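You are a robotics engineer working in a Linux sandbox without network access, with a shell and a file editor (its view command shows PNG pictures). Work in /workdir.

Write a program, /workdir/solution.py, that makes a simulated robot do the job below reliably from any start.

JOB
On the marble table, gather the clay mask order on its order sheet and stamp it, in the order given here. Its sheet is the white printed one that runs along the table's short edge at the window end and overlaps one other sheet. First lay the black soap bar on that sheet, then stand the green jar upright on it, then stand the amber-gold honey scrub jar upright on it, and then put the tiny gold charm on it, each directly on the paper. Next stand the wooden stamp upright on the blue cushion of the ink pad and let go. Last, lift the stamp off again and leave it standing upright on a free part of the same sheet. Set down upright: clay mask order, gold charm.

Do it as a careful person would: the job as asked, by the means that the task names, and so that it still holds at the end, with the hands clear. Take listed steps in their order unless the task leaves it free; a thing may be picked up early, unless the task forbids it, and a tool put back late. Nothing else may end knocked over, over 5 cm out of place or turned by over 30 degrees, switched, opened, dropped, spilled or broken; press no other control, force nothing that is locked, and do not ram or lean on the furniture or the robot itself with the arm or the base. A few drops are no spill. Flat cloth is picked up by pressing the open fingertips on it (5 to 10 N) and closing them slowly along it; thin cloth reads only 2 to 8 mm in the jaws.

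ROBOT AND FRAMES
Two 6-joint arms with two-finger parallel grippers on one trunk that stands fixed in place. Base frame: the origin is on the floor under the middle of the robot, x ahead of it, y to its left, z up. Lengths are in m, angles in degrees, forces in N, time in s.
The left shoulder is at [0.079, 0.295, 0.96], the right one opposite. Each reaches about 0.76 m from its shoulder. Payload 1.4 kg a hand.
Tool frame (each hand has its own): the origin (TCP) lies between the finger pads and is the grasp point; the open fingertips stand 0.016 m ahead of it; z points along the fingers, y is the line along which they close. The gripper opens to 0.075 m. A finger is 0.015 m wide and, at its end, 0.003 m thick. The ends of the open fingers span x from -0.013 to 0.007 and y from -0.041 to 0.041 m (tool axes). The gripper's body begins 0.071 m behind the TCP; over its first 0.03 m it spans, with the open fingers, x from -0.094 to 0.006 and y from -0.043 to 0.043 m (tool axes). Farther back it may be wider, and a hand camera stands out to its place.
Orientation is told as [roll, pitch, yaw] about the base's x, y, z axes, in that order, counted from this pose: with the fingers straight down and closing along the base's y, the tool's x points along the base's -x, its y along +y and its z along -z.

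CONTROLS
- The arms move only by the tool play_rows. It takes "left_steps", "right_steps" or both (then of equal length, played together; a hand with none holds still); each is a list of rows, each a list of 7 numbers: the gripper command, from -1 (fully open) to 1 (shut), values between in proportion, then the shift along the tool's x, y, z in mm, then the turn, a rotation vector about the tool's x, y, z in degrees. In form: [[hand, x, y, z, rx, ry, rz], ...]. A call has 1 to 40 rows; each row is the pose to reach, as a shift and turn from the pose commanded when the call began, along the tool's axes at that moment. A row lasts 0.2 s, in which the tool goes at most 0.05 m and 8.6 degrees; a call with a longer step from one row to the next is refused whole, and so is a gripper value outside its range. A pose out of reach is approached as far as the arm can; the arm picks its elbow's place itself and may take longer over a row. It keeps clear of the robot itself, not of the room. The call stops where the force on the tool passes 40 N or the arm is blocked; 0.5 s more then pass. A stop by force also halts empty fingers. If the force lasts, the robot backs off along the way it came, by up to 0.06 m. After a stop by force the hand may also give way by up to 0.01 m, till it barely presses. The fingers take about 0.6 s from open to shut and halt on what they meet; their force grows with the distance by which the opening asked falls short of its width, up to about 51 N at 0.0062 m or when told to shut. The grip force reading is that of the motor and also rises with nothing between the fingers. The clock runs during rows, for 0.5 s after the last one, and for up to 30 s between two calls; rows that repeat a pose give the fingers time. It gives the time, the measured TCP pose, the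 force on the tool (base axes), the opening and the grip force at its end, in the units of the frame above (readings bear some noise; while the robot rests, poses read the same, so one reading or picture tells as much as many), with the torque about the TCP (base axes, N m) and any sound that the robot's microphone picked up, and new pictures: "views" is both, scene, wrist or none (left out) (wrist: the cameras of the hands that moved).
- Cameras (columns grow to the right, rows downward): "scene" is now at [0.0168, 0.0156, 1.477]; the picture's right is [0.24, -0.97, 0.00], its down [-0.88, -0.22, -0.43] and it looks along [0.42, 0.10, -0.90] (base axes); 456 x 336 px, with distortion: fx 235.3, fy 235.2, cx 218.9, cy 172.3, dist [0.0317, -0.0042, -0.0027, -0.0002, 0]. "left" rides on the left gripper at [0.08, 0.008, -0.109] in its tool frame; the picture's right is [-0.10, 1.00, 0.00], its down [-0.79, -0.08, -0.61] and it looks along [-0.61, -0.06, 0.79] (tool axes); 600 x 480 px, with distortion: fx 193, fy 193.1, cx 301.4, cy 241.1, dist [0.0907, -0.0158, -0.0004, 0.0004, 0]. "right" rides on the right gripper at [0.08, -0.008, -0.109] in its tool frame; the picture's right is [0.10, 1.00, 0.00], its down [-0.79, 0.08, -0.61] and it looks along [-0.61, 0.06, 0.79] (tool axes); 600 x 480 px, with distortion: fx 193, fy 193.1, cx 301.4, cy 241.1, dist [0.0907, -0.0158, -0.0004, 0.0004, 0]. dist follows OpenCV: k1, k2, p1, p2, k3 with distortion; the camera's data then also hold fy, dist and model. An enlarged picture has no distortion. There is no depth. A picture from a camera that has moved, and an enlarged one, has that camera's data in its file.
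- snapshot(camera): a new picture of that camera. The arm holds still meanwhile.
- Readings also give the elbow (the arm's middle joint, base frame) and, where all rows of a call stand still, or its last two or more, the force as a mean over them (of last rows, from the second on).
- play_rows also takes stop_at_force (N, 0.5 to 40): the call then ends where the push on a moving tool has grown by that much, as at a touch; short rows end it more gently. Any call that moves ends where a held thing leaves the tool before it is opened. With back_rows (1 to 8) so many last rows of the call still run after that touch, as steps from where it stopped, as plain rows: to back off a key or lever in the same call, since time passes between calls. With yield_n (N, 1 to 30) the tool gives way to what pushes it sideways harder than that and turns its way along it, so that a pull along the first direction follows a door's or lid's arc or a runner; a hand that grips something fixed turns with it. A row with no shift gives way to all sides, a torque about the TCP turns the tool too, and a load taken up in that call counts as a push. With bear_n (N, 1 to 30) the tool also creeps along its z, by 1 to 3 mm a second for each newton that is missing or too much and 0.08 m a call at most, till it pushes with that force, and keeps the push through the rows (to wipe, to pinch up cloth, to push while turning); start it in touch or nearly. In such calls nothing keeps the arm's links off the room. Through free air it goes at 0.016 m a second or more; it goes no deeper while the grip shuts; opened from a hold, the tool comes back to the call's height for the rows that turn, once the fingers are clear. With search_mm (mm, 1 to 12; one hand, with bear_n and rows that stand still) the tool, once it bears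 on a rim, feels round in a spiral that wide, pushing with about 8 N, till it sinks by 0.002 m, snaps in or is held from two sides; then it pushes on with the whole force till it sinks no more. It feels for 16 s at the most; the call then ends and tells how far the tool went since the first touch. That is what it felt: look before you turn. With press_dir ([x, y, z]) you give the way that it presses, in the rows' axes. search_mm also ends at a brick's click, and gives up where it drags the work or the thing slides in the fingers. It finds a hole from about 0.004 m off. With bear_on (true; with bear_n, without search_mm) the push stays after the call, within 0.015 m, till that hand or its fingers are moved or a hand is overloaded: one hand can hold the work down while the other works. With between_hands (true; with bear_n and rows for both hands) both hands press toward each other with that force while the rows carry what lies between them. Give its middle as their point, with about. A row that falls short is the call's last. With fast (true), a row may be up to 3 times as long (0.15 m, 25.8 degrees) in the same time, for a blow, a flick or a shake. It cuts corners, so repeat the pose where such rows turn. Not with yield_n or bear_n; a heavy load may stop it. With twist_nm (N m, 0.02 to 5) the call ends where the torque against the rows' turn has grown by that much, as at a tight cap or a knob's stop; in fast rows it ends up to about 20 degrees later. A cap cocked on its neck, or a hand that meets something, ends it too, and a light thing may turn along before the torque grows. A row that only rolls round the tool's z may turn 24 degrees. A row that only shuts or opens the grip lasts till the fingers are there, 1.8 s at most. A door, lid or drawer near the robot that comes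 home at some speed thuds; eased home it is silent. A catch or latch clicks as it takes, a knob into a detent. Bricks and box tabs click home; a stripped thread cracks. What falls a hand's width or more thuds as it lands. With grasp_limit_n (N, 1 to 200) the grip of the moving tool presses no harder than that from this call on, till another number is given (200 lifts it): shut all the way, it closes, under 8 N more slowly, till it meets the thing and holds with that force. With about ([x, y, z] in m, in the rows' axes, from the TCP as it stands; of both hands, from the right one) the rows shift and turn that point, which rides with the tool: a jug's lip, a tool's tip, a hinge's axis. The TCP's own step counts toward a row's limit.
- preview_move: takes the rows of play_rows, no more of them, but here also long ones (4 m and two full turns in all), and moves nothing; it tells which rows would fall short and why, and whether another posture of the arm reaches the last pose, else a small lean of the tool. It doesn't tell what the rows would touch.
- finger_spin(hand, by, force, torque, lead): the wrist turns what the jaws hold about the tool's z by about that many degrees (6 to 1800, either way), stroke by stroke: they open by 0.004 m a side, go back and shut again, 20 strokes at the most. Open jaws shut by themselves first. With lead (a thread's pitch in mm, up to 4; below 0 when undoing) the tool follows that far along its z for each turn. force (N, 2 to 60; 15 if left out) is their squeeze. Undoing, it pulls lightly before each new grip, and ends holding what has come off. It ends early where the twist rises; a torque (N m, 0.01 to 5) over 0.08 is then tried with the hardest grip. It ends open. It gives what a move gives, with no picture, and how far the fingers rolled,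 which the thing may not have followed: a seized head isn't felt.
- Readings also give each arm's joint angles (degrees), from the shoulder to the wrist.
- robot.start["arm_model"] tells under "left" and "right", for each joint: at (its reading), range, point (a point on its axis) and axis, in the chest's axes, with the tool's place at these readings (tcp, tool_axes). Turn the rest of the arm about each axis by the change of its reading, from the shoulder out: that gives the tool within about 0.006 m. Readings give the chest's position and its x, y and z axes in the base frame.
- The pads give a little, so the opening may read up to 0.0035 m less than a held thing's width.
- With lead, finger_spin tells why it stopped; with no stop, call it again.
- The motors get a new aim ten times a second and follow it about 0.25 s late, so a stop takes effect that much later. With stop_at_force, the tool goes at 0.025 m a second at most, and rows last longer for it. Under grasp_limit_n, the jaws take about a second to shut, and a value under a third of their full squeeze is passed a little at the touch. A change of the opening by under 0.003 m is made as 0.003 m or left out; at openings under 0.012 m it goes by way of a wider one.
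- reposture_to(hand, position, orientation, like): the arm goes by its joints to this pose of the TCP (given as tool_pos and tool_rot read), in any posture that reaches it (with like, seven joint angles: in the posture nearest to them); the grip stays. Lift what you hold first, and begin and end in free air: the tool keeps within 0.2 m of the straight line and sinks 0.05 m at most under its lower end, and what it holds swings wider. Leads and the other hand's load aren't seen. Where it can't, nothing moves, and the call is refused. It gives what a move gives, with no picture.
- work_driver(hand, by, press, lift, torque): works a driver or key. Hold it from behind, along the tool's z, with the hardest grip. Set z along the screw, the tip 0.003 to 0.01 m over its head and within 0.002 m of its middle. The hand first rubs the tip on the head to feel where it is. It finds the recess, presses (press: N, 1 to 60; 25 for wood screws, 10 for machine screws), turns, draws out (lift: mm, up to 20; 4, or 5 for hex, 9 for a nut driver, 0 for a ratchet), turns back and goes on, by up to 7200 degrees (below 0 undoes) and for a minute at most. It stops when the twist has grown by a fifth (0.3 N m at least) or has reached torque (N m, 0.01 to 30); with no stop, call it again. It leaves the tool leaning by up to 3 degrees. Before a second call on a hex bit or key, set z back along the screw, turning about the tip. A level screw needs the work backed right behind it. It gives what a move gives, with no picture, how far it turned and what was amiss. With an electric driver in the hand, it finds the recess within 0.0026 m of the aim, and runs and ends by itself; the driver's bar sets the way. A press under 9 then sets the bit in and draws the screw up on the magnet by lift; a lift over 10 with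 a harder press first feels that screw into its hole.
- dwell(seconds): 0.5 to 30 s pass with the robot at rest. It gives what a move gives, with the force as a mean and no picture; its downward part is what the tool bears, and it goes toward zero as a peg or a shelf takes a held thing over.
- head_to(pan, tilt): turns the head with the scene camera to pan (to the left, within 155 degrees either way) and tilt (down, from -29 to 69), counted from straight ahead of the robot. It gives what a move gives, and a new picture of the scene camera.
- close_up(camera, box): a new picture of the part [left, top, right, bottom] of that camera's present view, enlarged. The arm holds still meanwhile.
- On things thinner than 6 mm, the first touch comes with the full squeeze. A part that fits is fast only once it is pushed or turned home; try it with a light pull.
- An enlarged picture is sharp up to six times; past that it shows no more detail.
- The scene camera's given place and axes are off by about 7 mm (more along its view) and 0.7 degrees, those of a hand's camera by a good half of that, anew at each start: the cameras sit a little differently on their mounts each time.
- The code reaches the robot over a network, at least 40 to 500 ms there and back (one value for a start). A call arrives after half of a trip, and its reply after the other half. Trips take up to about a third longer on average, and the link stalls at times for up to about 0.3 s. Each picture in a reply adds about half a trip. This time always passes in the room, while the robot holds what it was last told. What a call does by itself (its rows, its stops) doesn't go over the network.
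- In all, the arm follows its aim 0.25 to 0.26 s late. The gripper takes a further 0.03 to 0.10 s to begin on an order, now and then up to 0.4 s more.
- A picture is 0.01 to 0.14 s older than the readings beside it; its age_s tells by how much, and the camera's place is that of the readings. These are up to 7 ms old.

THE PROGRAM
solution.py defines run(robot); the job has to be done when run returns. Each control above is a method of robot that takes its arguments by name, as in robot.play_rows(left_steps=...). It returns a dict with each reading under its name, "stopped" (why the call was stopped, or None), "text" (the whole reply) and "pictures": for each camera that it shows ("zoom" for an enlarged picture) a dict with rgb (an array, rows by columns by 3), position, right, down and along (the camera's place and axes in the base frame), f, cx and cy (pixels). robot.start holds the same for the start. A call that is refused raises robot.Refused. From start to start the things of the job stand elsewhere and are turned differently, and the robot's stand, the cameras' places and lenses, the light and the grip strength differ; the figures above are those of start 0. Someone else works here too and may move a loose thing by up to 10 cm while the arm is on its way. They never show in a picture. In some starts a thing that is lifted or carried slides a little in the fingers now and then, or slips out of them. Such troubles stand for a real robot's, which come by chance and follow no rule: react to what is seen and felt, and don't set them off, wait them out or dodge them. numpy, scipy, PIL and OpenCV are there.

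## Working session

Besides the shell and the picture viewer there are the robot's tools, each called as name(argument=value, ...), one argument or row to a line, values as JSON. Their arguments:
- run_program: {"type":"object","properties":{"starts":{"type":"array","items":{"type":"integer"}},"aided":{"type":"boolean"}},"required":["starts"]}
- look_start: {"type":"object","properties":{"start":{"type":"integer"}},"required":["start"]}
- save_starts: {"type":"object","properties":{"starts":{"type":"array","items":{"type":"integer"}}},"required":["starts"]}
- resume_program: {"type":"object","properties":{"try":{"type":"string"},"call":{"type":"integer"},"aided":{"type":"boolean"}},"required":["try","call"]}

Start 0 reads:
clock: 0.0
left_tool_pos: [0.333, 0.2138, 0.9689]
left_tool_rot: [0.4, -0.3, -0.1]
left_force: [0.3, -0.1, -0.3]
left_wrist_torque: [0.02, -0.01, -0.01]
left_opening: 0.075
left_grip_force: 0.0
left_joint angles: [15.4, 12.2, 0.0, 93.5, 74.1, 90.4, 15.4]
left_elbow: [0.133, 0.28, 1.218]
right_tool_pos: [0.2764, -0.4419, 0.9882]
right_tool_rot: [-0.6, 0.1, 0.0]
right_force: [-0.2, 0.3, 0.3]
right_wrist_torque: [-0.06, -0.03, -0.02]
right_opening: 0.075
right_grip_force: 0.0
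right_joint angles: [-28.3, 5.1, 0.0, 97.4, 77.3, 90.6, -28.3]
right_elbow: [0.0979, -0.3212, 1.2228]
chest position: [-0.0001, 0.0001, 0.96]
chest axes: [[1.0, 0.0, 0.0], [0.0, 1.0, 0.0], [0.0, 0.0, 1.0]]
head pan, tilt: [13.9, 64.6]
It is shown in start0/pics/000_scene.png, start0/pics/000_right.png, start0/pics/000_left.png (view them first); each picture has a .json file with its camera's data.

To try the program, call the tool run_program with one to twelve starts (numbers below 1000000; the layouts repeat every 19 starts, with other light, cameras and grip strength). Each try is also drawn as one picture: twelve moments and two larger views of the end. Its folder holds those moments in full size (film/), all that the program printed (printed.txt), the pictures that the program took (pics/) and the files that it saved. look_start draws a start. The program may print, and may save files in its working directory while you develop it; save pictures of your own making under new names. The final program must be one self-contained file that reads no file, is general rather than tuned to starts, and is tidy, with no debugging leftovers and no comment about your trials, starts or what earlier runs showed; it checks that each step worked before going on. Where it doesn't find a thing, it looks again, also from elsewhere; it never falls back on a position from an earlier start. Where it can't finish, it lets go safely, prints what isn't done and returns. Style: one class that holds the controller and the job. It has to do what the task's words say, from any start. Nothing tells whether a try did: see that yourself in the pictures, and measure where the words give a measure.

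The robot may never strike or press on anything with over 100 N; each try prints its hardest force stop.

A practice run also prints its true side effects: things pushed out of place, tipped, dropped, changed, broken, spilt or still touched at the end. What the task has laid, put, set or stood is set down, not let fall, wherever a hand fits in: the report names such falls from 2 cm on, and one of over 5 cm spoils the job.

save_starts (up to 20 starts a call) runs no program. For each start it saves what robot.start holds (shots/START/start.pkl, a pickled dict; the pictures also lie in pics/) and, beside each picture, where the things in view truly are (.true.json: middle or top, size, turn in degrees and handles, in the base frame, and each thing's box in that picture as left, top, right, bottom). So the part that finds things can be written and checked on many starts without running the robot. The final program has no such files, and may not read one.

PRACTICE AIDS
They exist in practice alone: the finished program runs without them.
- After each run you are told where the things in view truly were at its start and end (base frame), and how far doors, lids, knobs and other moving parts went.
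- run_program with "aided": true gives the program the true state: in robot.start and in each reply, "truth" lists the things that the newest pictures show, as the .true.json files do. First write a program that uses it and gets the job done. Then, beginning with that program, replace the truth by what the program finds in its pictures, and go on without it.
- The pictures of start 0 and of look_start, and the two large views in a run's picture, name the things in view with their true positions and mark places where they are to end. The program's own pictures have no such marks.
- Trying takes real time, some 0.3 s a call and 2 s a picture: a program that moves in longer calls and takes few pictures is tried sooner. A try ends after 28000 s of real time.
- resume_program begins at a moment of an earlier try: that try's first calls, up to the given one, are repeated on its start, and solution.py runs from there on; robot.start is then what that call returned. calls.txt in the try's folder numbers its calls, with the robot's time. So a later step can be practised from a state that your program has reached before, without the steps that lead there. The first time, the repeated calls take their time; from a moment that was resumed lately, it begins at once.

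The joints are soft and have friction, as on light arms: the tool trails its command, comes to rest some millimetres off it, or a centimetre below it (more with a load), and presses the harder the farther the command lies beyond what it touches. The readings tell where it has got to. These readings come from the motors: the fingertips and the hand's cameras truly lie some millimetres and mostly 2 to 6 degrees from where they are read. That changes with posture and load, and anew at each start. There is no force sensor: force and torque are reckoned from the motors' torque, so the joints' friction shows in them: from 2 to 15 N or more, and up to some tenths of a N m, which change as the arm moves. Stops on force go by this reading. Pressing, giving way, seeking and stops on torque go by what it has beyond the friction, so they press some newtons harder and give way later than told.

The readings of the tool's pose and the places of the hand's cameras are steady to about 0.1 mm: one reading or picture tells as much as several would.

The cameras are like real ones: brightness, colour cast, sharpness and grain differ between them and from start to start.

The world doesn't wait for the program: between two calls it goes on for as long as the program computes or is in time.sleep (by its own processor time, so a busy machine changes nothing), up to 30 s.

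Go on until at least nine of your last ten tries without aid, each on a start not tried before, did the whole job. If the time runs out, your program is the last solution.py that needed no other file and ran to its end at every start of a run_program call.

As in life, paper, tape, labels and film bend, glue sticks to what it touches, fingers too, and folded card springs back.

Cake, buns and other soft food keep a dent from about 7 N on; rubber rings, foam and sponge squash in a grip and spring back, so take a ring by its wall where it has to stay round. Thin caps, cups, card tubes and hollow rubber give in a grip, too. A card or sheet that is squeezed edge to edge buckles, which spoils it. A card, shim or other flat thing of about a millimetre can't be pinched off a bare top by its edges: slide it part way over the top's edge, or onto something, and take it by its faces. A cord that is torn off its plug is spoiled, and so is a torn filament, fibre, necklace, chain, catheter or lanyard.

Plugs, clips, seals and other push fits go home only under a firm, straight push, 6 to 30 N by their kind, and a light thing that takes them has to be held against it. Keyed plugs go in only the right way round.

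```bash
cd /workdir; ls -laR . | head -50; cat start0/pics/*.json; nproc; free -g; python3 -V; pip list 2>/dev/null
```

```text
.:
total 16
drwxr-xr-x  4 agent agent 4096 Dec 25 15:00 .
drwxr-xr-x 22 root  root  4096 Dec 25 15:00 ..
drwxr-xr-x  2 agent agent 4096 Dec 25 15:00 pics
drwxr-xr-x  3 agent agent 4096 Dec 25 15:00 start0

./pics:
total 8
drwxr-xr-x 2 agent agent 4096 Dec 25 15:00 .
drwxr-xr-x 4 agent agent 4096 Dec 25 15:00 ..

./start0:
total 12
drwxr-xr-x 3 agent agent 4096 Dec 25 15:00 .
drwxr-xr-x 4 agent agent 4096 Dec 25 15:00 ..
drwxr-xr-x 2 agent agent 4096 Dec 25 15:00 pics

./start0/pics:
total 1004
drwxr-xr-x 2 agent agent   4096 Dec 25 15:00 .
drwxr-xr-x 3 agent agent   4096 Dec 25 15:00 ..
-rw-r--r-- 1 agent agent    276 Jan  1  1970 000_left.json
-rw-r--r-- 1 agent agent 378888 Jan  1  1970 000_left.png
-rw-r--r-- 1 agent agent    278 Jan  1  1970 000_right.json
-rw-r--r-- 1 agent agent 412165 Jan  1  1970 000_right.png
-rw-r--r-- 1 agent agent    277 Jan  1  1970 000_scene.json
-rw-r--r-- 1 agent agent 209841 Jan  1  1970 000_scene.png
{"position": [0.2527, 0.2205, 1.0783], "right": [0.0979, 0.9951, 0.0076], "down": [0.7848, -0.0819, 0.6143], "along": [0.612, -0.0542, -0.789], "f": 193.0, "cx": 301.4, "cy": 241.1, "fy": 193.1, "dist": [0.0907, -0.0158, -0.0004, 0.0004, 0], "model": "radial", "age_s": 0.053}{"position": [0.1971, -0.4494, 1.0979], "right": [-0.0983, 0.9951, -0.0098], "down": [0.7889, 0.084, 0.6086], "along": [0.6065, 0.0521, -0.7934], "f": 193.0, "cx": 301.4, "cy": 241.1, "fy": 193.1, "dist": [0.0907, -0.0158, -0.0004, 0.0004, 0], "model": "radial", "age_s": 0.035}{"position": [0.0168, 0.0156, 1.477], "right": [0.2408, -0.9706, 0.0], "down": [-0.8769, -0.2175, -0.4286], "along": [0.4159, 0.1032, -0.9035], "f": 235.3, "cx": 218.9,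 "cy": 172.3, "fy": 235.2, "dist": [0.0317, -0.0042, -0.0027, -0.0002, 0], "model": "radial", "age_s": 0.045}2
               total        used        free      shared  buff/cache   available
Mem:               3           0           3           0           0           3
Swap:              0           0           0
Python 3.13.15
```

View /workdir/start0/pics/000_scene.png

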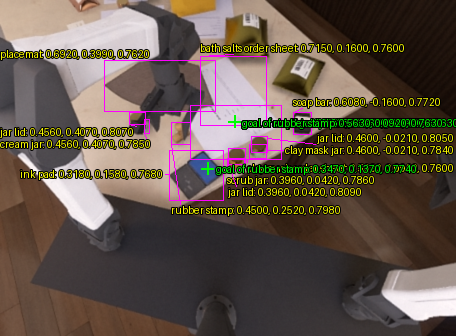

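View /workdir/start0/pics/000_left.png

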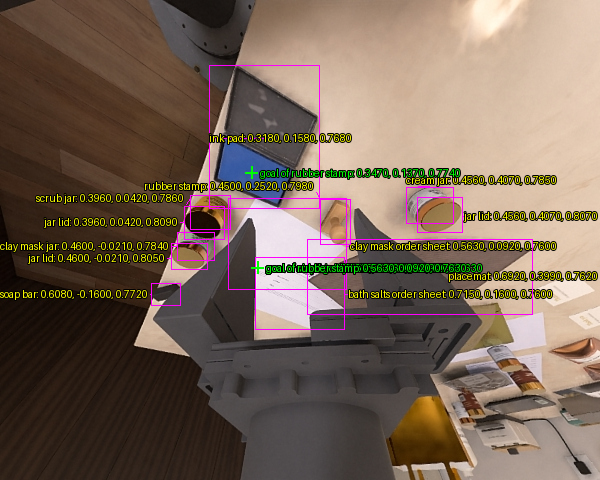

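View /workdir/start0/pics/000_right.png

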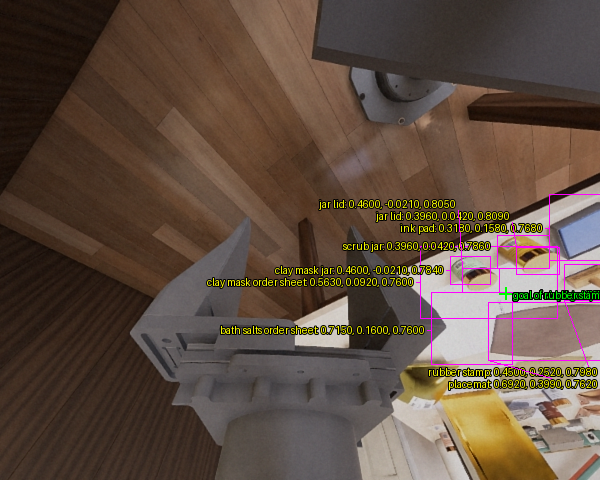

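save_starts(
  starts=[0,1,2,3,4,5,6,7,8,9,10,11,12,13,14,15,16,17,18,19],
)

```text
shots/0: start.pkl, pics/000_scene.true.json, pics/000_right.true.json, pics/000_left.true.json
shots/1: start.pkl, pics/000_scene.true.json, pics/000_right.true.json, pics/000_left.true.json
shots/2: start.pkl, pics/000_scene.true.json, pics/000_right.true.json, pics/000_left.true.json
shots/3: start.pkl, pics/000_scene.true.json, pics/000_right.true.json, pics/000_left.true.json
shots/4: start.pkl, pics/000_scene.true.json, pics/000_right.true.json, pics/000_left.true.json
shots/5: start.pkl, pics/000_scene.true.json, pics/000_right.true.json, pics/000_left.true.json
shots/6: start.pkl, pics/000_scene.true.json, pics/000_right.true.json, pics/000_left.true.json
shots/7: start.pkl, pics/000_scene.true.json, pics/000_right.true.json, pics/000_left.true.json
shots/8: start.pkl, pics/000_scene.true.json, pics/000_right.true.json, pics/000_left.true.json
shots/9: start.pkl, pics/000_scene.true.json, pics/000_right.true.json, pics/000_left.true.json
shots/10: start.pkl, pics/000_scene.true.json, pics/000_right.true.json, pics/000_left.true.json
shots/11: start.pkl, pics/000_scene.true.json, pics/000_right.true.json, pics/000_left.true.json
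shots/12: start.pkl, pics/000_scene.true.json, pics/000_right.true.json, pics/000_left.true.json
shots/13: start.pkl, pics/000_scene.true.json, pics/000_right.true.json, pics/000_left.true.json
shots/14: start.pkl, pics/000_scene.true.json, pics/000_right.true.json, pics/000_left.true.json
shots/15: start.pkl, pics/000_scene.true.json, pics/000_right.true.json, pics/000_left.true.json
shots/16: start.pkl, pics/000_scene.true.json, pics/000_right.true.json, pics/000_left.true.json
shots/17: start.pkl, pics/000_scene.true.json, pics/000_right.true.json, pics/000_left.true.json
shots/18: start.pkl, pics/000_scene.true.json, pics/000_right.true.json, pics/000_left.true.json
shots/19: start.pkl, pics/000_scene.true.json, pics/000_right.true.json, pics/000_left.true.json
```

```bash
cd /workdir; python3 -c "
import numpy, scipy, cv2, PIL
print(numpy.__version__, scipy.__version__, cv2.__version__, PIL.__version__)
"; python3 -c "import matplotlib" ; python3 -c "import sklearn"; python3 -c "import torch"; which gcc g++ cc
```

```text
2.3.5 1.16.1 4.12.0 12.3.0Traceback (most recent call last):
  File "<string>", line 1, in <module>
    import matplotlib
ModuleNotFoundError: No module named 'matplotlib'
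Traceback (most recent call last):
  File "<string>", line 1, in <module>
    import sklearn
ModuleNotFoundError: No module named 'sklearn'
Traceback (most recent call last):
  File "<string>", line 1, in <module>
    import torch
ModuleNotFoundError: No module named 'torch'
which: no gcc in (/usr/local/sbin:/usr/local/bin:/usr/sbin:/usr/bin:/sbin:/bin)
which: no g++ in (/usr/local/sbin:/usr/local/bin:/usr/sbin:/usr/bin:/sbin:/bin)
which: no cc in (/usr/local/sbin:/usr/local/bin:/usr/sbin:/usr/bin:/sbin:/bin)
```

```bash
cd /workdir; ls -la shots/0 shots/0/pics; cat shots/0/pics/000_scene.true.json; echo; python3 -c "
import pickle,pprint,numpy as np
d=pickle.load(open('shots/0/start.pkl','rb'))
for k,v in d.items():
    if k=='pictures':
        for c,p in v.items():
            print(c,{a:(b if a!='rgb' else b.shape) for a,b in p.items()})
    else: print(k,repr(v))
"
```

```text
shots/0:
total 2156
drwxr-xr-x  3 agent agent    4096 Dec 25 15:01 .
drwxr-xr-x 22 agent agent    4096 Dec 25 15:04 ..
drwxr-xr-x  2 agent agent    4096 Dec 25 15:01 pics
-rw-r--r--  1 agent agent 2192663 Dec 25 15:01 start.pkl

shots/0/pics:
total 1000
drwxr-xr-x 2 agent agent   4096 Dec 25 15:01 .
drwxr-xr-x 3 agent agent   4096 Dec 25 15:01 ..
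-rw-r--r-- 1 agent agent    276 Jan  1  1970 000_left.json
-rw-r--r-- 1 agent agent 373322 Jan  1  1970 000_left.png
-rw-r--r-- 1 agent agent   2650 Jan  1  1970 000_left.true.json
-rw-r--r-- 1 agent agent    278 Jan  1  1970 000_right.json
-rw-r--r-- 1 agent agent 417392 Jan  1  1970 000_right.png
-rw-r--r-- 1 agent agent   2564 Jan  1  1970 000_right.true.json
-rw-r--r-- 1 agent agent    277 Jan  1  1970 000_scene.json
-rw-r--r-- 1 agent agent 196557 Jan  1  1970 000_scene.png
-rw-r--r-- 1 agent agent   2649 Jan  1  1970 000_scene.true.json
{"time_s": 0.0, "things": [{"name": "soap bar", "centre": [0.608, -0.16, 0.772], "size": [0.08, 0.055, 0.024], "yaw": -173.0, "tilt": 0, "foot_top_z": [0.76, 0.784], "box": [293, 112, 311, 134]}, {"name": "clay mask order sheet", "centre": [0.563, 0.092, 0.76], "corners": [[0.591, -0.088, 0.76], [0.742, 0.058, 0.76], [0.536, 0.271, 0.76], [0.385, 0.126, 0.76]], "top_z": 0.76, "own_corners": [[0.536, 0.271, 0.76], [0.385, 0.126, 0.76], [0.591, -0.088, 0.76], [0.742, 0.058, 0.76]], "lies_open": 1.0, "box": [190, 105, 281, 159]}, {"name": "clay mask jar", "centre": [0.46, -0.021, 0.784], "size": [0.048, 0.048, 0.049], "yaw": -135.0, "tilt": 0, "foot_top_z": [0.76, 0.809], "box": [249, 144, 266, 158]}, {"name": "scrub jar", "centre": [0.396, 0.042, 0.786], "size": [0.048, 0.048, 0.053], "yaw": -135.0, "tilt": 0, "foot_top_z": [0.76, 0.813], "box": [227, 158, 244, 170]}, {"name": "rubber stamp", "centre": [0.45, 0.252, 0.798], "size": [0.062, 0.029, 0.077], "yaw": -35.0, "tilt": 0, "foot_top_z": [0.76, 0.837], "box": [171, 122, 190, 144]}, {"name": "ink pad", "top": [0.347, 0.137, 0.774], "size": [0.096, 0.058], "yaw": 53.0}, {"name": "ink pad", "centre": [0.318, 0.158, 0.768], "size": [0.11, 0.144, 0.016], "yaw": 53.0, "tilt": 0, "foot_top_z":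 [0.76, 0.776], "box": [169, 150, 223, 200]}, {"name": "jar lid", "centre": [0.396, 0.042, 0.809], "size": [0.053, 0.053, 0.014], "yaw": -135.0, "tilt": 0, "foot_top_z": [0.801, 0.816], "box": [228, 148, 245, 164]}, {"name": "jar lid", "centre": [0.456, 0.407, 0.807], "size": [0.053, 0.053, 0.014], "yaw": -120.0, "tilt": 0, "foot_top_z": [0.799, 0.814], "box": [129, 112, 145, 124]}, {"name": "cream jar", "centre": [0.456, 0.407, 0.785], "size": [0.048, 0.048, 0.051], "yaw": -120.0, "tilt": 0, "foot_top_z": [0.76, 0.811], "box": [144, 119, 149, 133]}, {"name": "jar lid", "centre": [0.46, -0.021, 0.805], "size": [0.053, 0.053, 0.014], "yaw": -135.0, "tilt": 0, "foot_top_z": [0.797, 0.812], "box": [251, 136, 267, 152]}, {"name": "bath salts order sheet", "centre": [0.715, 0.16, 0.76], "corners": [[0.68, -0.018, 0.76], [0.894, 0.188, 0.76], [0.749, 0.339, 0.76], [0.535, 0.133, 0.76]], "top_z": 0.761, "own_corners": [[0.68, -0.018, 0.76], [0.894, 0.188, 0.76], [0.749, 0.339, 0.76], [0.535, 0.133, 0.76]], "lies_open": 1.0, "box": [200, 56, 266, 125]}, {"name": "placemat", "centre": [0.692, 0.399, 0.762], "corners": [[0.81, 0.288, 0.763], [0.804, 0.517, 0.762], [0.608, 0.622, 0.762], [0.62, 0.173, 0.763]], "top_z": 0.764, "own_corners": [[0.608, 0.622, 0.762], [0.544, 0.395, 0.762], [0.62, 0.173, 0.763], [0.817, 0.394, 0.762]], "lies_open": 1.0, "box": [104, 60, 215, 111]}]}
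stopped None
text 'clock: 0.0\nleft_tool_pos: [0.333, 0.2138, 0.9689]\nleft_tool_rot: [0.4, -0.3, -0.1]\nleft_force: [0.3, -0.1, -0.3]\nleft_wrist_torque: [0.02, -0.01, -0.01]\nleft_opening: 0.075\nleft_grip_force: 0.0\nleft_joint angles: [15.4, 12.2, 0.0, 93.5, 74.1, 90.4, 15.4]\nleft_elbow: [0.133, 0.28, 1.218]\nright_tool_pos: [0.2764, -0.4419, 0.9882]\nright_tool_rot: [-0.6, 0.1, 0.0]\nright_force: [-0.2, 0.3, 0.3]\nright_wrist_torque: [-0.06, -0.03, -0.02]\nright_opening: 0.075\nright_grip_force: 0.0\nright_joint angles: [-28.3, 5.1, 0.0, 97.4, 77.3, 90.6, -28.3]\nright_elbow: [0.0979, -0.3212, 1.2228]\nchest position: [-0.0001, 0.0001, 0.96]\nchest axes: [[1.0, 0.0, 0.0], [0.0, 1.0, 0.0], [0.0, 0.0, 1.0]]\nhead pan, tilt: [13.9, 64.6]'
clock 0.0
left_tool_pos [0.333, 0.2138, 0.9689]
left_tool_rot [0.4, -0.3, -0.1]
left_force [0.3, -0.1, -0.3]
left_wrist_torque [0.02, -0.01, -0.01]
left_opening 0.075
left_grip_force 0.0
left_joint angles [15.4, 12.2, 0.0, 93.5, 74.1, 90.4, 15.4]
left_elbow [0.133, 0.28, 1.218]
right_tool_pos [0.2764, -0.4419, 0.9882]
right_tool_rot [-0.6, 0.1, 0.0]
right_force [-0.2, 0.3, 0.3]
right_wrist_torque [-0.06, -0.03, -0.02]
right_opening 0.075
right_grip_force 0.0
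right_joint angles [-28.3, 5.1, 0.0, 97.4, 77.3, 90.6, -28.3]
right_elbow [0.0979, -0.3212, 1.2228]
chest position [-0.0001, 0.0001, 0.96]
chest axes [[1.0, 0.0, 0.0], [0.0, 1.0, 0.0], [0.0, 0.0, 1.0]]
head pan, tilt [13.9, 64.6]
scene {'position': array([0.0168, 0.0156, 1.477 ]), 'right': array([ 0.2408, -0.9706,  0.    ]), 'down': array([-0.8769, -0.2175, -0.4286]), 'along': array([ 0.4159,  0.1032, -0.9035]), 'f': 235.3, 'cx': 218.9, 'cy': 172.3, 'fy': 235.2, 'dist': array([ 0.0317, -0.0042, -0.0027, -0.0002,  0.    ]), 'model': 'radial', 'age_s': 0.045, 'rgb': (336, 456, 3)}
right {'position': array([ 0.1971, -0.4494,  1.0979]), 'right': array([-0.0983,  0.9951, -0.0098]), 'down': array([0.7889, 0.084 , 0.6086]), 'along': array([ 0.6065,  0.0521, -0.7934]), 'f': 193.0, 'cx': 301.4, 'cy': 241.1, 'fy': 193.1, 'dist': array([ 0.0907, -0.0158, -0.0004,  0.0004,  0.    ]), 'model': 'radial', 'age_s': 0.035, 'rgb': (480, 600, 3)}
left {'position': array([0.2527, 0.2205, 1.0783]), 'right': array([0.0979, 0.9951, 0.0076]), 'down': array([ 0.7848, -0.0819,  0.6143]), 'along': array([ 0.612 , -0.0542, -0.789 ]), 'f': 193.0, 'cx': 301.4, 'cy': 241.1, 'fy': 193.1, 'dist': array([ 0.0907, -0.0158, -0.0004,  0.0004,  0.    ]), 'model': 'radial', 'age_s': 0.053, 'rgb': (480, 600, 3)}
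arm_model {'left': {'at': [15.42, 12.23, 0.0, 93.49, 74.11, 90.44, 15.37], 'range': [[-148.0, 173.0], [-88.0, 118.0], [0.0, 0.0], [2.0, 175.0], [-88.0, 88.0], [2.0, 178.0], [-118.0, 118.0]], 'point': [[0.06, 0.3, -0.0409], [0.0793, 0.2947, 0.0], [0.0793, 0.2947, 0.0], [0.1332, 0.2798, 0.258], [0.3762, 0.2127, 0.2494], [0.4145, 0.2022, 0.1755], [0.3766, 0.2129, 0.1401]], 'axis': [[0.0, 0.0, -1.0], [0.266, 0.964, 0.0], [0.0, 0.0, 0.0], [0.266, 0.964, 0.0], [0.266, 0.964, 0.0], [0.964, -0.266, 0.003], [-0.005, -0.0066, 1.0]], 'slides': [False, False, False, False, False, False, False], 'tcp': [0.3332, 0.2138, 0.0089], 'tool_axes': [[-1.0, 0.0009, -0.005], [0.0009, 1.0, 0.0066], [0.005, 0.0066, -1.0]]}, 'right': {'at': [-28.26, 5.11, 0.0, 97.39, 77.32, 90.61, -28.3], 'range': [[-148.0, 173.0], [-88.0, 118.0], [0.0, 0.0], [2.0, 175.0], [-88.0, 88.0], [2.0, 178.0], [-118.0, 118.0]], 'point': [[0.06, -0.3, -0.0409], [0.0776, -0.3094, 0.0], [0.0776, -0.3094, 0.0], [0.0984, -0.3206, 0.2629], [0.3205, -0.44, 0.2685], [0.3555, -0.4588, 0.1946], [0.3206, -0.4405, 0.1592]], 'axis': [[0.0, 0.0, 1.0], [0.4734, 0.8808, 0.0], [0.0, 0.0, 0.0], [0.4734, 0.8808, 0.0], [0.4734, 0.8808, 0.0], [-0.8808, 0.4734, -0.0031], [-0.0023, -0.0108, -0.9999]], 'slides': [False, False, False, False, False, False, False], 'tcp': [0.2763, -0.4419, 0.0283], 'tool_axes': [[-1.0, -0.0007, 0.0023], [-0.0007, 0.9999, -0.0108], [-0.0023, -0.0108, -0.9999]]}}
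```

```bash
cd /workdir; mkdir -p v; python3 -c "
import cv2,numpy as np
for g in range(5):
    ims=[cv2.resize(cv2.imread(f'shots/{s}/pics/000_scene.png'),None,fx=2,fy=2,interpolation=cv2.INTER_CUBIC) for s in range(g*4,g*4+4)]
    for i,im in enumerate(ims): cv2.putText(im,str(g*4+i),(10,30),0,1,(0,255,0),2)
    cv2.imwrite(f'v/scene{g}.png',np.vstack([np.hstack(ims[:2]),np.hstack(ims[2:])]))
"
python3 -c "
import json,pickle
for s in range(20):
    d=pickle.load(open(f'shots/{s}/start.pkl','rb'))
    print('START',s,d['head pan, tilt'],d['left_tool_pos'],d['right_tool_pos'],d['chest position'])
    seen={}
    for c in ['scene','left','right']:
        for t in json.load(open(f'shots/{s}/pics/000_{c}.true.json'))['things']:
            seen[(t['name'],str(t.get('centre',t.get('top'))))]=t
    for (n,_),t in sorted(seen.items()):
        if n=='jar lid':continue
        print('   ',n,t.get('centre',t.get('top')),t.get('size',''),t.get('yaw',''),t.get('corners','') if 'clay' in n else '')
" | head -130
```

```text
START 0 [13.9, 64.6] [0.333, 0.2138, 0.9689] [0.2764, -0.4419, 0.9882] [-0.0001, 0.0001, 0.96]
    bath salts order sheet [0.715, 0.16, 0.76]   
    clay mask jar [0.46, -0.021, 0.784] [0.048, 0.048, 0.049] -135.0 
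    clay mask order sheet [0.563, 0.092, 0.76]   [[0.591, -0.088, 0.76], [0.742, 0.058, 0.76], [0.536, 0.271, 0.76], [0.385, 0.126, 0.76]]
    cream jar [0.456, 0.407, 0.785] [0.048, 0.048, 0.051] -120.0 
    ink pad [0.318, 0.158, 0.768] [0.11, 0.144, 0.016] 53.0 
    ink pad [0.347, 0.137, 0.774] [0.096, 0.058] 53.0 
    placemat [0.692, 0.399, 0.762]   
    rubber stamp [0.45, 0.252, 0.798] [0.062, 0.029, 0.077] -35.0 
    scrub jar [0.396, 0.042, 0.786] [0.048, 0.048, 0.053] -135.0 
    soap bar [0.608, -0.16, 0.772] [0.08, 0.055, 0.024] -173.0 
START 1 [2.2, 60.8] [0.3052, 0.1322, 1.0095] [0.2577, -0.4716, 1.0249] [-0.0001, -0.0, 0.9599]
    clay mask jar [0.53, -0.092, 0.784] [0.048, 0.048, 0.049] -135.0 
    clay mask order sheet [0.634, 0.021, 0.76]   [[0.662, -0.159, 0.76], [0.813, -0.013, 0.76], [0.607, 0.201, 0.76], [0.455, 0.055, 0.76]]
    cream jar [0.527, 0.336, 0.785] [0.048, 0.048, 0.051] -120.0 
    ink pad [0.351, 0.147, 0.774] [0.096, 0.058] -87.0 
    ink pad [0.387, 0.149, 0.768] [0.11, 0.144, 0.016] -87.0 
    rubber stamp [0.494, 0.236, 0.798] [0.062, 0.029, 0.077] 134.0 
    scrub jar [0.467, -0.028, 0.786] [0.048, 0.048, 0.053] -135.0 
    soap bar [0.74, -0.298, 0.772] [0.08, 0.055, 0.024] -162.0 
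START 2 [16.9, 62.3] [0.2879, 0.1687, 0.9974] [0.2681, -0.4554, 0.967] [0.0002, -0.0, 0.9597]
    clay mask jar [0.495, -0.057, 0.784] [0.048, 0.048, 0.049] -135.0 
    clay mask order sheet [0.599, 0.056, 0.76]   [[0.626, -0.123, 0.76], [0.777, 0.022, 0.76], [0.571, 0.236, 0.76], [0.42, 0.09, 0.76]]
    cream jar [0.491, 0.371, 0.785] [0.048, 0.048, 0.051] -120.0 
    ink pad [0.335, 0.133, 0.774] [0.096, 0.058] -139.0 
    ink pad [0.359, 0.106, 0.768] [0.11, 0.144, 0.016] -139.0 
    rubber stamp [0.467, 0.273, 0.798] [0.062, 0.029, 0.077] -117.0 
    scrub jar [0.431, 0.007, 0.786] [0.048, 0.048, 0.053] -135.0 
    small gold charm [0.573, -0.12, 0.769] [0.011, 0.011, 0.019] 159.0 
    soap bar [0.664, -0.206, 0.772] [0.08, 0.055, 0.024] -65.0 
START 3 [11.3, 51.6] [0.2812, 0.1789, 1.0294] [0.2775, -0.4422, 0.9677] [-0.0001, 0.0001, 0.9599]
    clay mask jar [0.53, -0.021, 0.784] [0.048, 0.048, 0.049] -135.0 
    clay mask order sheet [0.634, 0.092, 0.76]   [[0.662, -0.088, 0.76], [0.813, 0.058, 0.76], [0.607, 0.271, 0.76], [0.455, 0.126, 0.76]]
    cream jar [0.527, 0.407, 0.785] [0.048, 0.048, 0.051] -120.0 
    ink pad [0.371, 0.23, 0.774] [0.096, 0.058] -145.0 
    ink pad [0.392, 0.201, 0.768] [0.11, 0.144, 0.016] -145.0 
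    rubber stamp [0.449, 0.303, 0.798] [0.062, 0.029, 0.077] 62.0 
    scrub jar [0.467, 0.042, 0.786] [0.048, 0.048, 0.053] -135.0 
    soap bar [0.72, -0.178, 0.772] [0.08, 0.055, 0.024] 8.0 
START 4 [-4.3, 63.9] [0.2604, 0.0768, 1.0217] [0.2454, -0.4819, 0.9677] [-0.0, 0.0002, 0.9601]
    clay mask jar [0.495, -0.127, 0.784] [0.048, 0.048, 0.049] -135.0 
    clay mask order sheet [0.599, -0.014, 0.76]   [[0.626, -0.194, 0.76], [0.777, -0.048, 0.76], [0.571, 0.165, 0.76], [0.42, 0.02, 0.76]]
    cream jar [0.491, 0.301, 0.785] [0.048, 0.048, 0.051] -120.0 
    ink pad [0.286, 0.147, 0.774] [0.096, 0.058] -149.0 
    ink pad [0.304, 0.116, 0.768] [0.11, 0.144, 0.016] -149.0 
    rubber stamp [0.44, 0.136, 0.798] [0.062, 0.029, 0.077] 131.0 
    scrub jar [0.431, -0.064, 0.786] [0.048, 0.048, 0.053] -135.0 
    soap bar [0.656, -0.261, 0.772] [0.08, 0.055, 0.024] 16.0 
START 5 [3.9, 51.4] [0.3152, 0.1103, 0.9697] [0.2532, -0.4762, 0.9682] [0.0, -0.0001, 0.9599]
    bath salts order sheet [0.715, 0.09, 0.76]   
    clay mask jar [0.46, -0.092, 0.784] [0.048, 0.048, 0.049] -135.0 
    clay mask order sheet [0.563, 0.021, 0.76]   [[0.591, -0.159, 0.76], [0.742, -0.013, 0.76], [0.536, 0.201, 0.76], [0.385, 0.055, 0.76]]
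    cream jar [0.456, 0.336, 0.785] [0.048, 0.048, 0.051] -120.0 
    ink pad [0.286, 0.047, 0.774] [0.096, 0.058] -45.0 
    ink pad [0.312, 0.073, 0.768] [0.11, 0.144, 0.016] -45.0 
    rubber stamp [0.469, 0.21, 0.798] [0.062, 0.029, 0.077] -58.0 
    scrub jar [0.396, -0.028, 0.786] [0.048, 0.048, 0.053] -135.0 
    small gold charm [0.539, -0.172, 0.769] [0.011, 0.011, 0.019] 177.0 
    soap bar [0.66, -0.247, 0.772] [0.08, 0.055, 0.024] -30.0 
START 6 [9.0, 50.8] [0.3435, 0.1952, 0.9689] [0.2652, -0.4569, 1.014] [0.0001, -0.0001, 0.9601]
    clay mask jar [0.495, -0.057, 0.784] [0.048, 0.048, 0.049] -135.0 
    clay mask order sheet [0.599, 0.056, 0.76]   [[0.626, -0.123, 0.76], [0.777, 0.022, 0.76], [0.571, 0.236, 0.76], [0.42, 0.09, 0.76]]
    cream jar [0.491, 0.371, 0.785] [0.048, 0.048, 0.051] -120.0 
    ink pad [0.331, 0.151, 0.774] [0.096, 0.058] -146.0 
    ink pad [0.351, 0.121, 0.768] [0.11, 0.144, 0.016] -146.0 
    rubber stamp [0.455, 0.203, 0.798] [0.062, 0.029, 0.077] -85.0 
    scrub jar [0.431, 0.007, 0.786] [0.048, 0.048, 0.053] -135.0 
    small gold charm [0.57, -0.116, 0.769] [0.011, 0.011, 0.019] 100.0 
    soap bar [0.651, -0.211, 0.772] [0.08, 0.055, 0.024] 15.0 
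START 7 [-2.6, 55.7] [0.2988, 0.1463, 1.0135] [0.2722, -0.4499, 1.0096] [-0.0, 0.0001, 0.96]
    clay mask jar [0.51, 0.01, 0.784] [0.048, 0.048, 0.049] 180.0 
    clay mask order sheet [0.663, 0.016, 0.76]   [[0.555, -0.13, 0.76], [0.765, -0.134, 0.76], [0.771, 0.163, 0.76], [0.561, 0.167, 0.76]]
    ink pad [0.519, 0.244, 0.774] [0.096, 0.058] -10.0 
    ink pad [0.525, 0.28, 0.768] [0.11, 0.144, 0.016] -10.0 
    rubber stamp [0.663, 0.288, 0.798] [0.062, 0.029, 0.077] -142.0 
    scrub jar [0.51, 0.1, 0.786] [0.048, 0.048, 0.053] 180.0 
    small gold charm [0.514, -0.124, 0.769] [0.011, 0.011, 0.019] 69.0 
    soap bar [0.506, -0.24, 0.772] [0.08, 0.055, 0.024] -39.0 
START 8 [6.3, 45.8] [0.2996, 0.1484, 0.9694] [0.2673, -0.4594, 0.9701] [-0.0002, -0.0001, 0.9599]
    clay mask jar [0.495, -0.056, 0.784] [0.048, 0.048, 0.049] -135.0 
    clay mask order sheet [0.599, 0.056, 0.76]   [[0.626, -0.123, 0.76], [0.777, 0.022, 0.76], [0.571, 0.236, 0.76], [0.42, 0.09, 0.76]]
    cream jar [0.491, 0.371, 0.785] [0.048, 0.048, 0.051] -120.0 
    ink pad [0.366, 0.133, 0.768] [0.11, 0.144, 0.016] 36.0 
    ink pad [0.388, 0.104, 0.774] [0.096, 0.058] 36.0 
    rubber stamp [0.4, 0.296, 0.798] [0.062, 0.029, 0.077] 81.0 
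    scrub jar [0.431, 0.007, 0.786] [0.048, 0.048, 0.053] -135.0 
    small gold charm [0.557, -0.152, 0.769] [0.011, 0.011, 0.019] -59.0 
    soap bar [0.711, -0.234, 0.772] [0.08, 0.055, 0.024] -50.0 
START 9 [-2.6, 66.8] [0.3331, 0.2071, 0.9685] [0.2777, -0.443, 1.0145] [-0.0, -0.0001, 0.9599]
    bath salts order sheet [0.715, 0.16, 0.76]   
    clay mask jar [0.46, -0.021, 0.784] [0.048, 0.048, 0.049] -135.0 
    clay mask order sheet [0.563, 0.092, 0.76]   [[0.591, -0.088, 0.76], [0.742, 0.058, 0.76], [0.536, 0.272, 0.76], [0.385, 0.126, 0.76]]
    cream jar [0.456, 0.407, 0.785] [0.048, 0.048, 0.051] -120.0 
    ink pad [0.289, 0.176, 0.768] [0.11, 0.144, 0.016] 57.0 
    ink pad [0.319, 0.156, 0.774] [0.096, 0.058] 57.0 
    placemat [0.691, 0.399, 0.762]   
    rubber stamp [0.367, 0.306, 0.798] [0.062, 0.029, 0.077] 80.0 
    scrub jar [0.396, 0.043, 0.786] [0.048, 0.048, 0.053] -135.0 
    small gold charm [0.555, -0.09, 0.769] [0.011, 0.011, 0.019] 61.0 
    soap bar [0.656, -0.205, 0.772] [0.08, 0.055, 0.024] 170.0 
START 10 [5.3, 67.7] [0.3192, 0.0949, 0.9701] [0.2516, -0.4766, 0.9669] [0.0001, 0.0002, 0.9601]
    bath salts order sheet [0.715, 0.09, 0.76]   
    clay mask jar [0.46, -0.092, 0.784] [0.048, 0.048, 0.049] -135.0 
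    clay mask order sheet [0.563, 0.021, 0.76]   [[0.591, -0.159, 0.76], [0.742, -0.013, 0.76], [0.536, 0.201, 0.76], [0.385, 0.055, 0.76]]
    cream jar [0.456, 0.336, 0.785] [0.048, 0.048, 0.051] -120.0 
    ink pad [0.268, 0.114, 0.774] [0.096, 0.058] -98.0 
    ink pad [0.304, 0.109, 0.768] [0.11, 0.144, 0.016] -98.0 
    rubber stamp [0.46, 0.199, 0.798] [0.062, 0.029, 0.077] -129.0 
    scrub jar [0.396, -0.028, 0.786] [0.048, 0.048, 0.053] -135.0 
    small gold charm [0.571, -0.224, 0.769] [0.011, 0.011, 0.019] -38.0 
    soap bar [0.676, -0.276, 0.772] [0.08, 0.055, 0.024] -176.0 
START 11 [-1.4, 53.1] [0.2511, 0.103, 1.0104] [0.2744, -0.4479, 0.9988] [-0.0002, 0.0001, 0.96]
    clay mask jar [0.51, 0.01, 0.784] [0.048, 0.048, 0.049] 180.0 
    clay mask order sheet [0.663, 0.016, 0.76]   [[0.555, -0.13, 0.76], [0.765, -0.134, 0.76], [0.771, 0.163, 0.76], [0.561, 0.167, 0.76]]
    ink pad [0.502, 0.305, 0.774] [0.096, 0.058] -76.0 
    ink pad [0.537, 0.314, 0.768] [0.11, 0.144, 0.016] -76.0 
    rubber stamp [0.661, 0.266, 0.798] [0.062, 0.029, 0.077] -63.0 
    scrub jar [0.51, 0.1, 0.786] [0.048, 0.048, 0.053] 180.0 
    soap bar [0.536, -0.241, 0.772] [0.08, 0.055, 0.024] 91.0 
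START 12 [12.1, 58.5] [0.2933, 0.1599, 1.0053] [0.2668, -0.4626, 0.9899] [-0.0001, -0.0, 0.9601]
    clay mask jar [0.495, -0.057, 0.784] [0.048, 0.048, 0.049] -135.0 
    clay mask order sheet [0.599, 0.056, 0.76]   [[0.626, -0.123, 0.76], [0.777, 0.022, 0.76], [0.571, 0.236, 0.76], [0.42, 0.09, 0.76]]
    cream jar [0.491, 0.371, 0.785] [0.048, 0.048, 0.051] -120.0 
    ink pad [0.349, 0.146, 0.774] [0.096, 0.058] -135.0 
    ink pad [0.374, 0.12, 0.768] [0.11, 0.144, 0.016] -135.0 
    rubber stamp [0.448, 0.255, 0.798] [0.062, 0.029, 0.077] -92.0 
    scrub jar [0.431, 0.007, 0.786] [0.048, 0.048, 0.053] -135.0 
    small gold charm [0.576, -0.153, 0.769] [0.011, 0.011, 0.019] 102.0 
    soap bar [0.712, -0.252, 0.772] [0.08, 0.055, 0.024] 60.0 
START 13 [1.0, 52.6] [0.3242, 0.0902, 0.9695] [0.2529, -0.476, 0.9985] [0.0001, -0.0, 0.9602]
```

View /workdir/v/scene0.png

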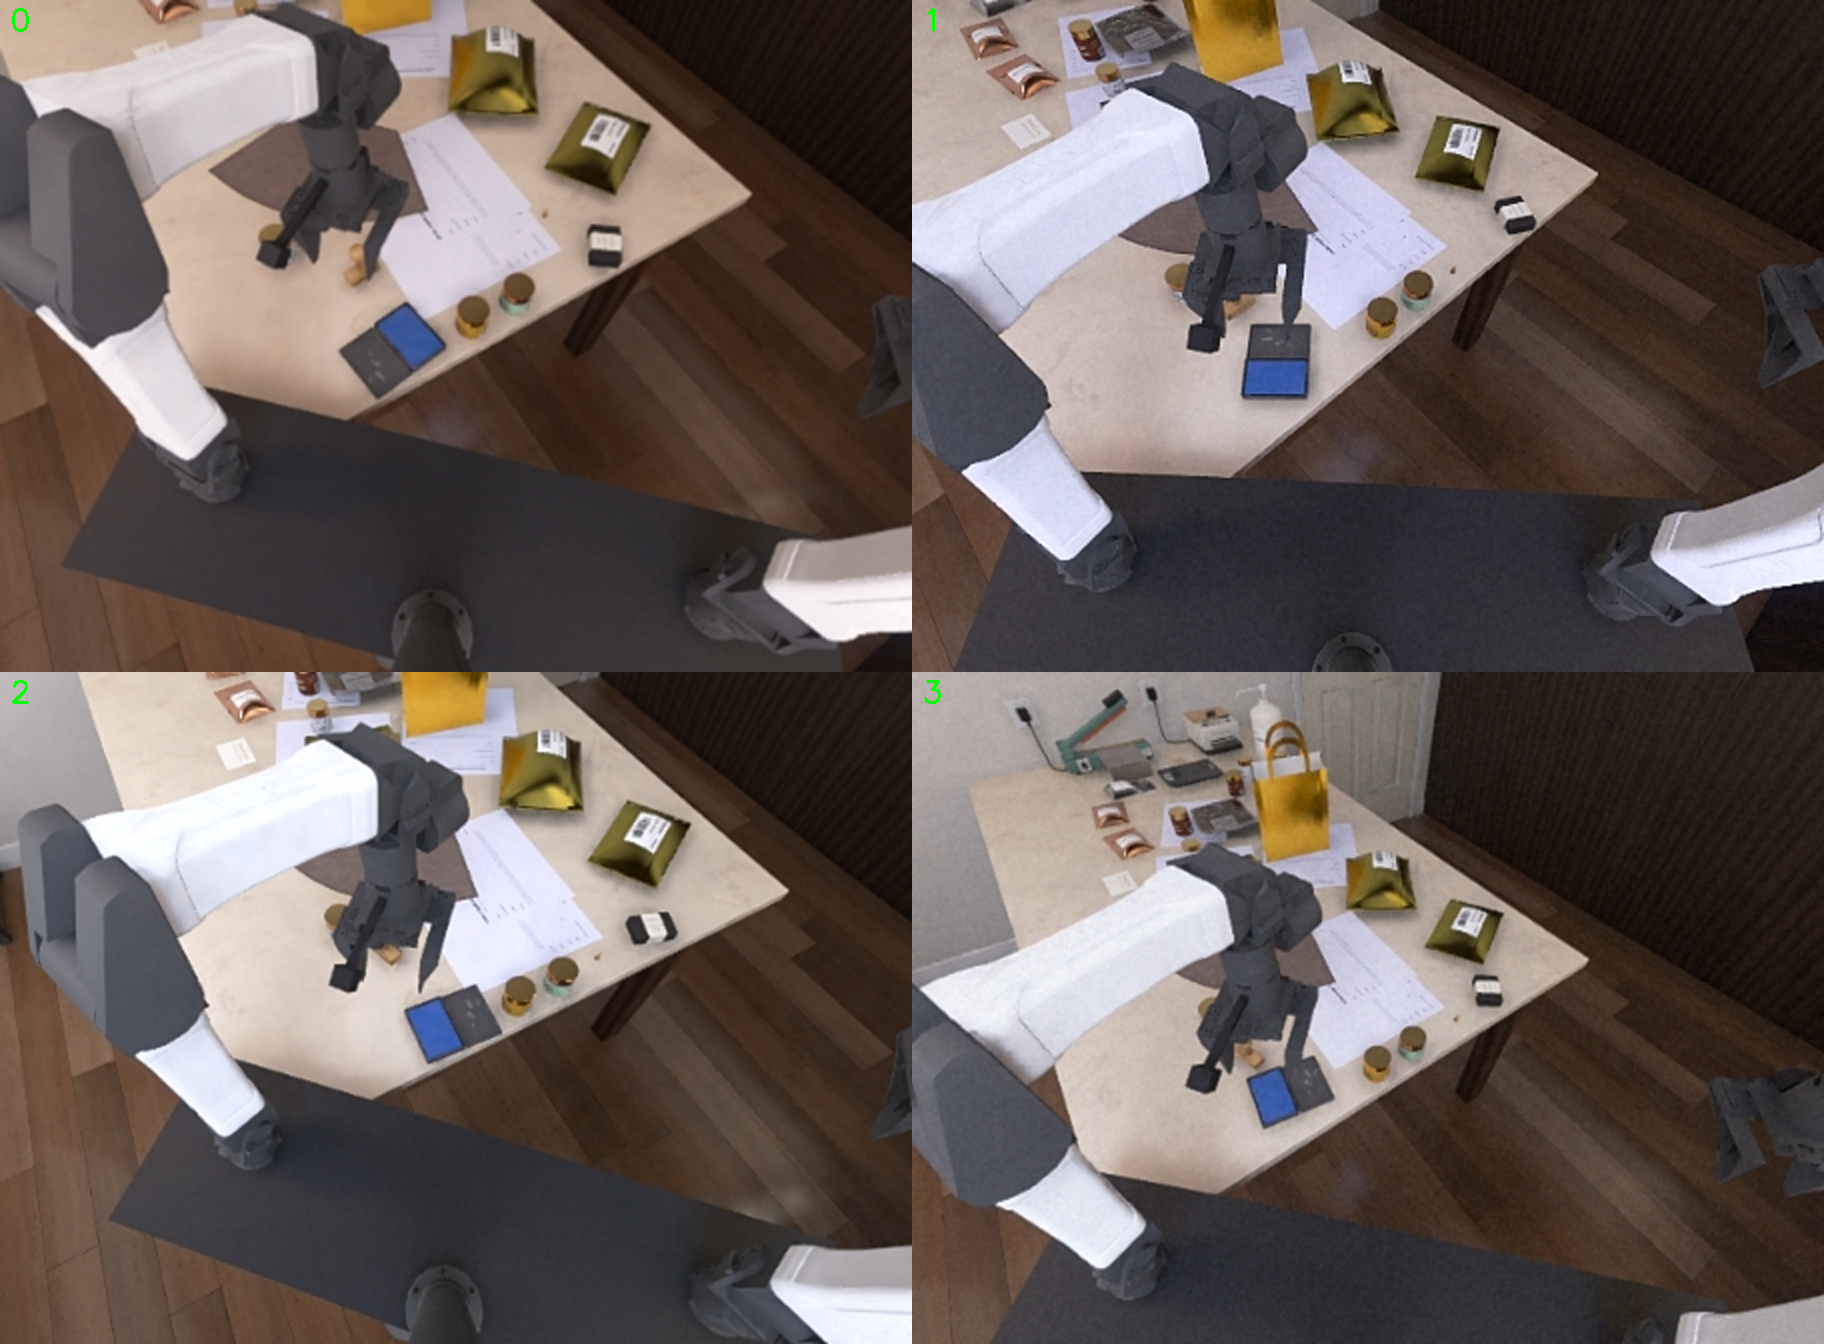

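look_start(
  start=1,
)

```text
clock: 0.0
left_tool_pos: [0.3052, 0.1322, 1.0095]
left_tool_rot: [-0.6, 0.0, -0.2]
left_force: [0.2, -0.9, -0.2]
left_wrist_torque: [0.0, 0.01, 0.01]
left_opening: 0.0749
left_grip_force: 0.0
left_joint angles: [29.9, 13.8, 0.0, 82.4, 83.5, 89.5, 29.7]
left_elbow: [0.132, 0.259, 1.2161]
right_tool_pos: [0.2577, -0.4716, 1.0249]
right_tool_rot: [-0.7, 0.1, -0.1]
right_force: [0.3, -0.5, 0.0]
right_wrist_torque: [0.02, 0.01, 0.0]
right_opening: 0.0749
right_grip_force: 0.0
right_joint angles: [-35.0, 5.8, 0.0, 88.3, 85.6, 90.6, -34.9]
right_elbow: [0.0981, -0.3268, 1.2229]
chest position: [-0.0001, -0.0, 0.9599]
chest axes: [[1.0, 0.0002, 0.0], [-0.0002, 1.0, 0.0], [0.0, 0.0, 1.0]]
head pan, tilt: [2.2, 60.8]
pictures: runs/002_start1/pics/000_scene.png, runs/002_start1/pics/000_right.png, runs/002_start1/pics/000_left.png
```

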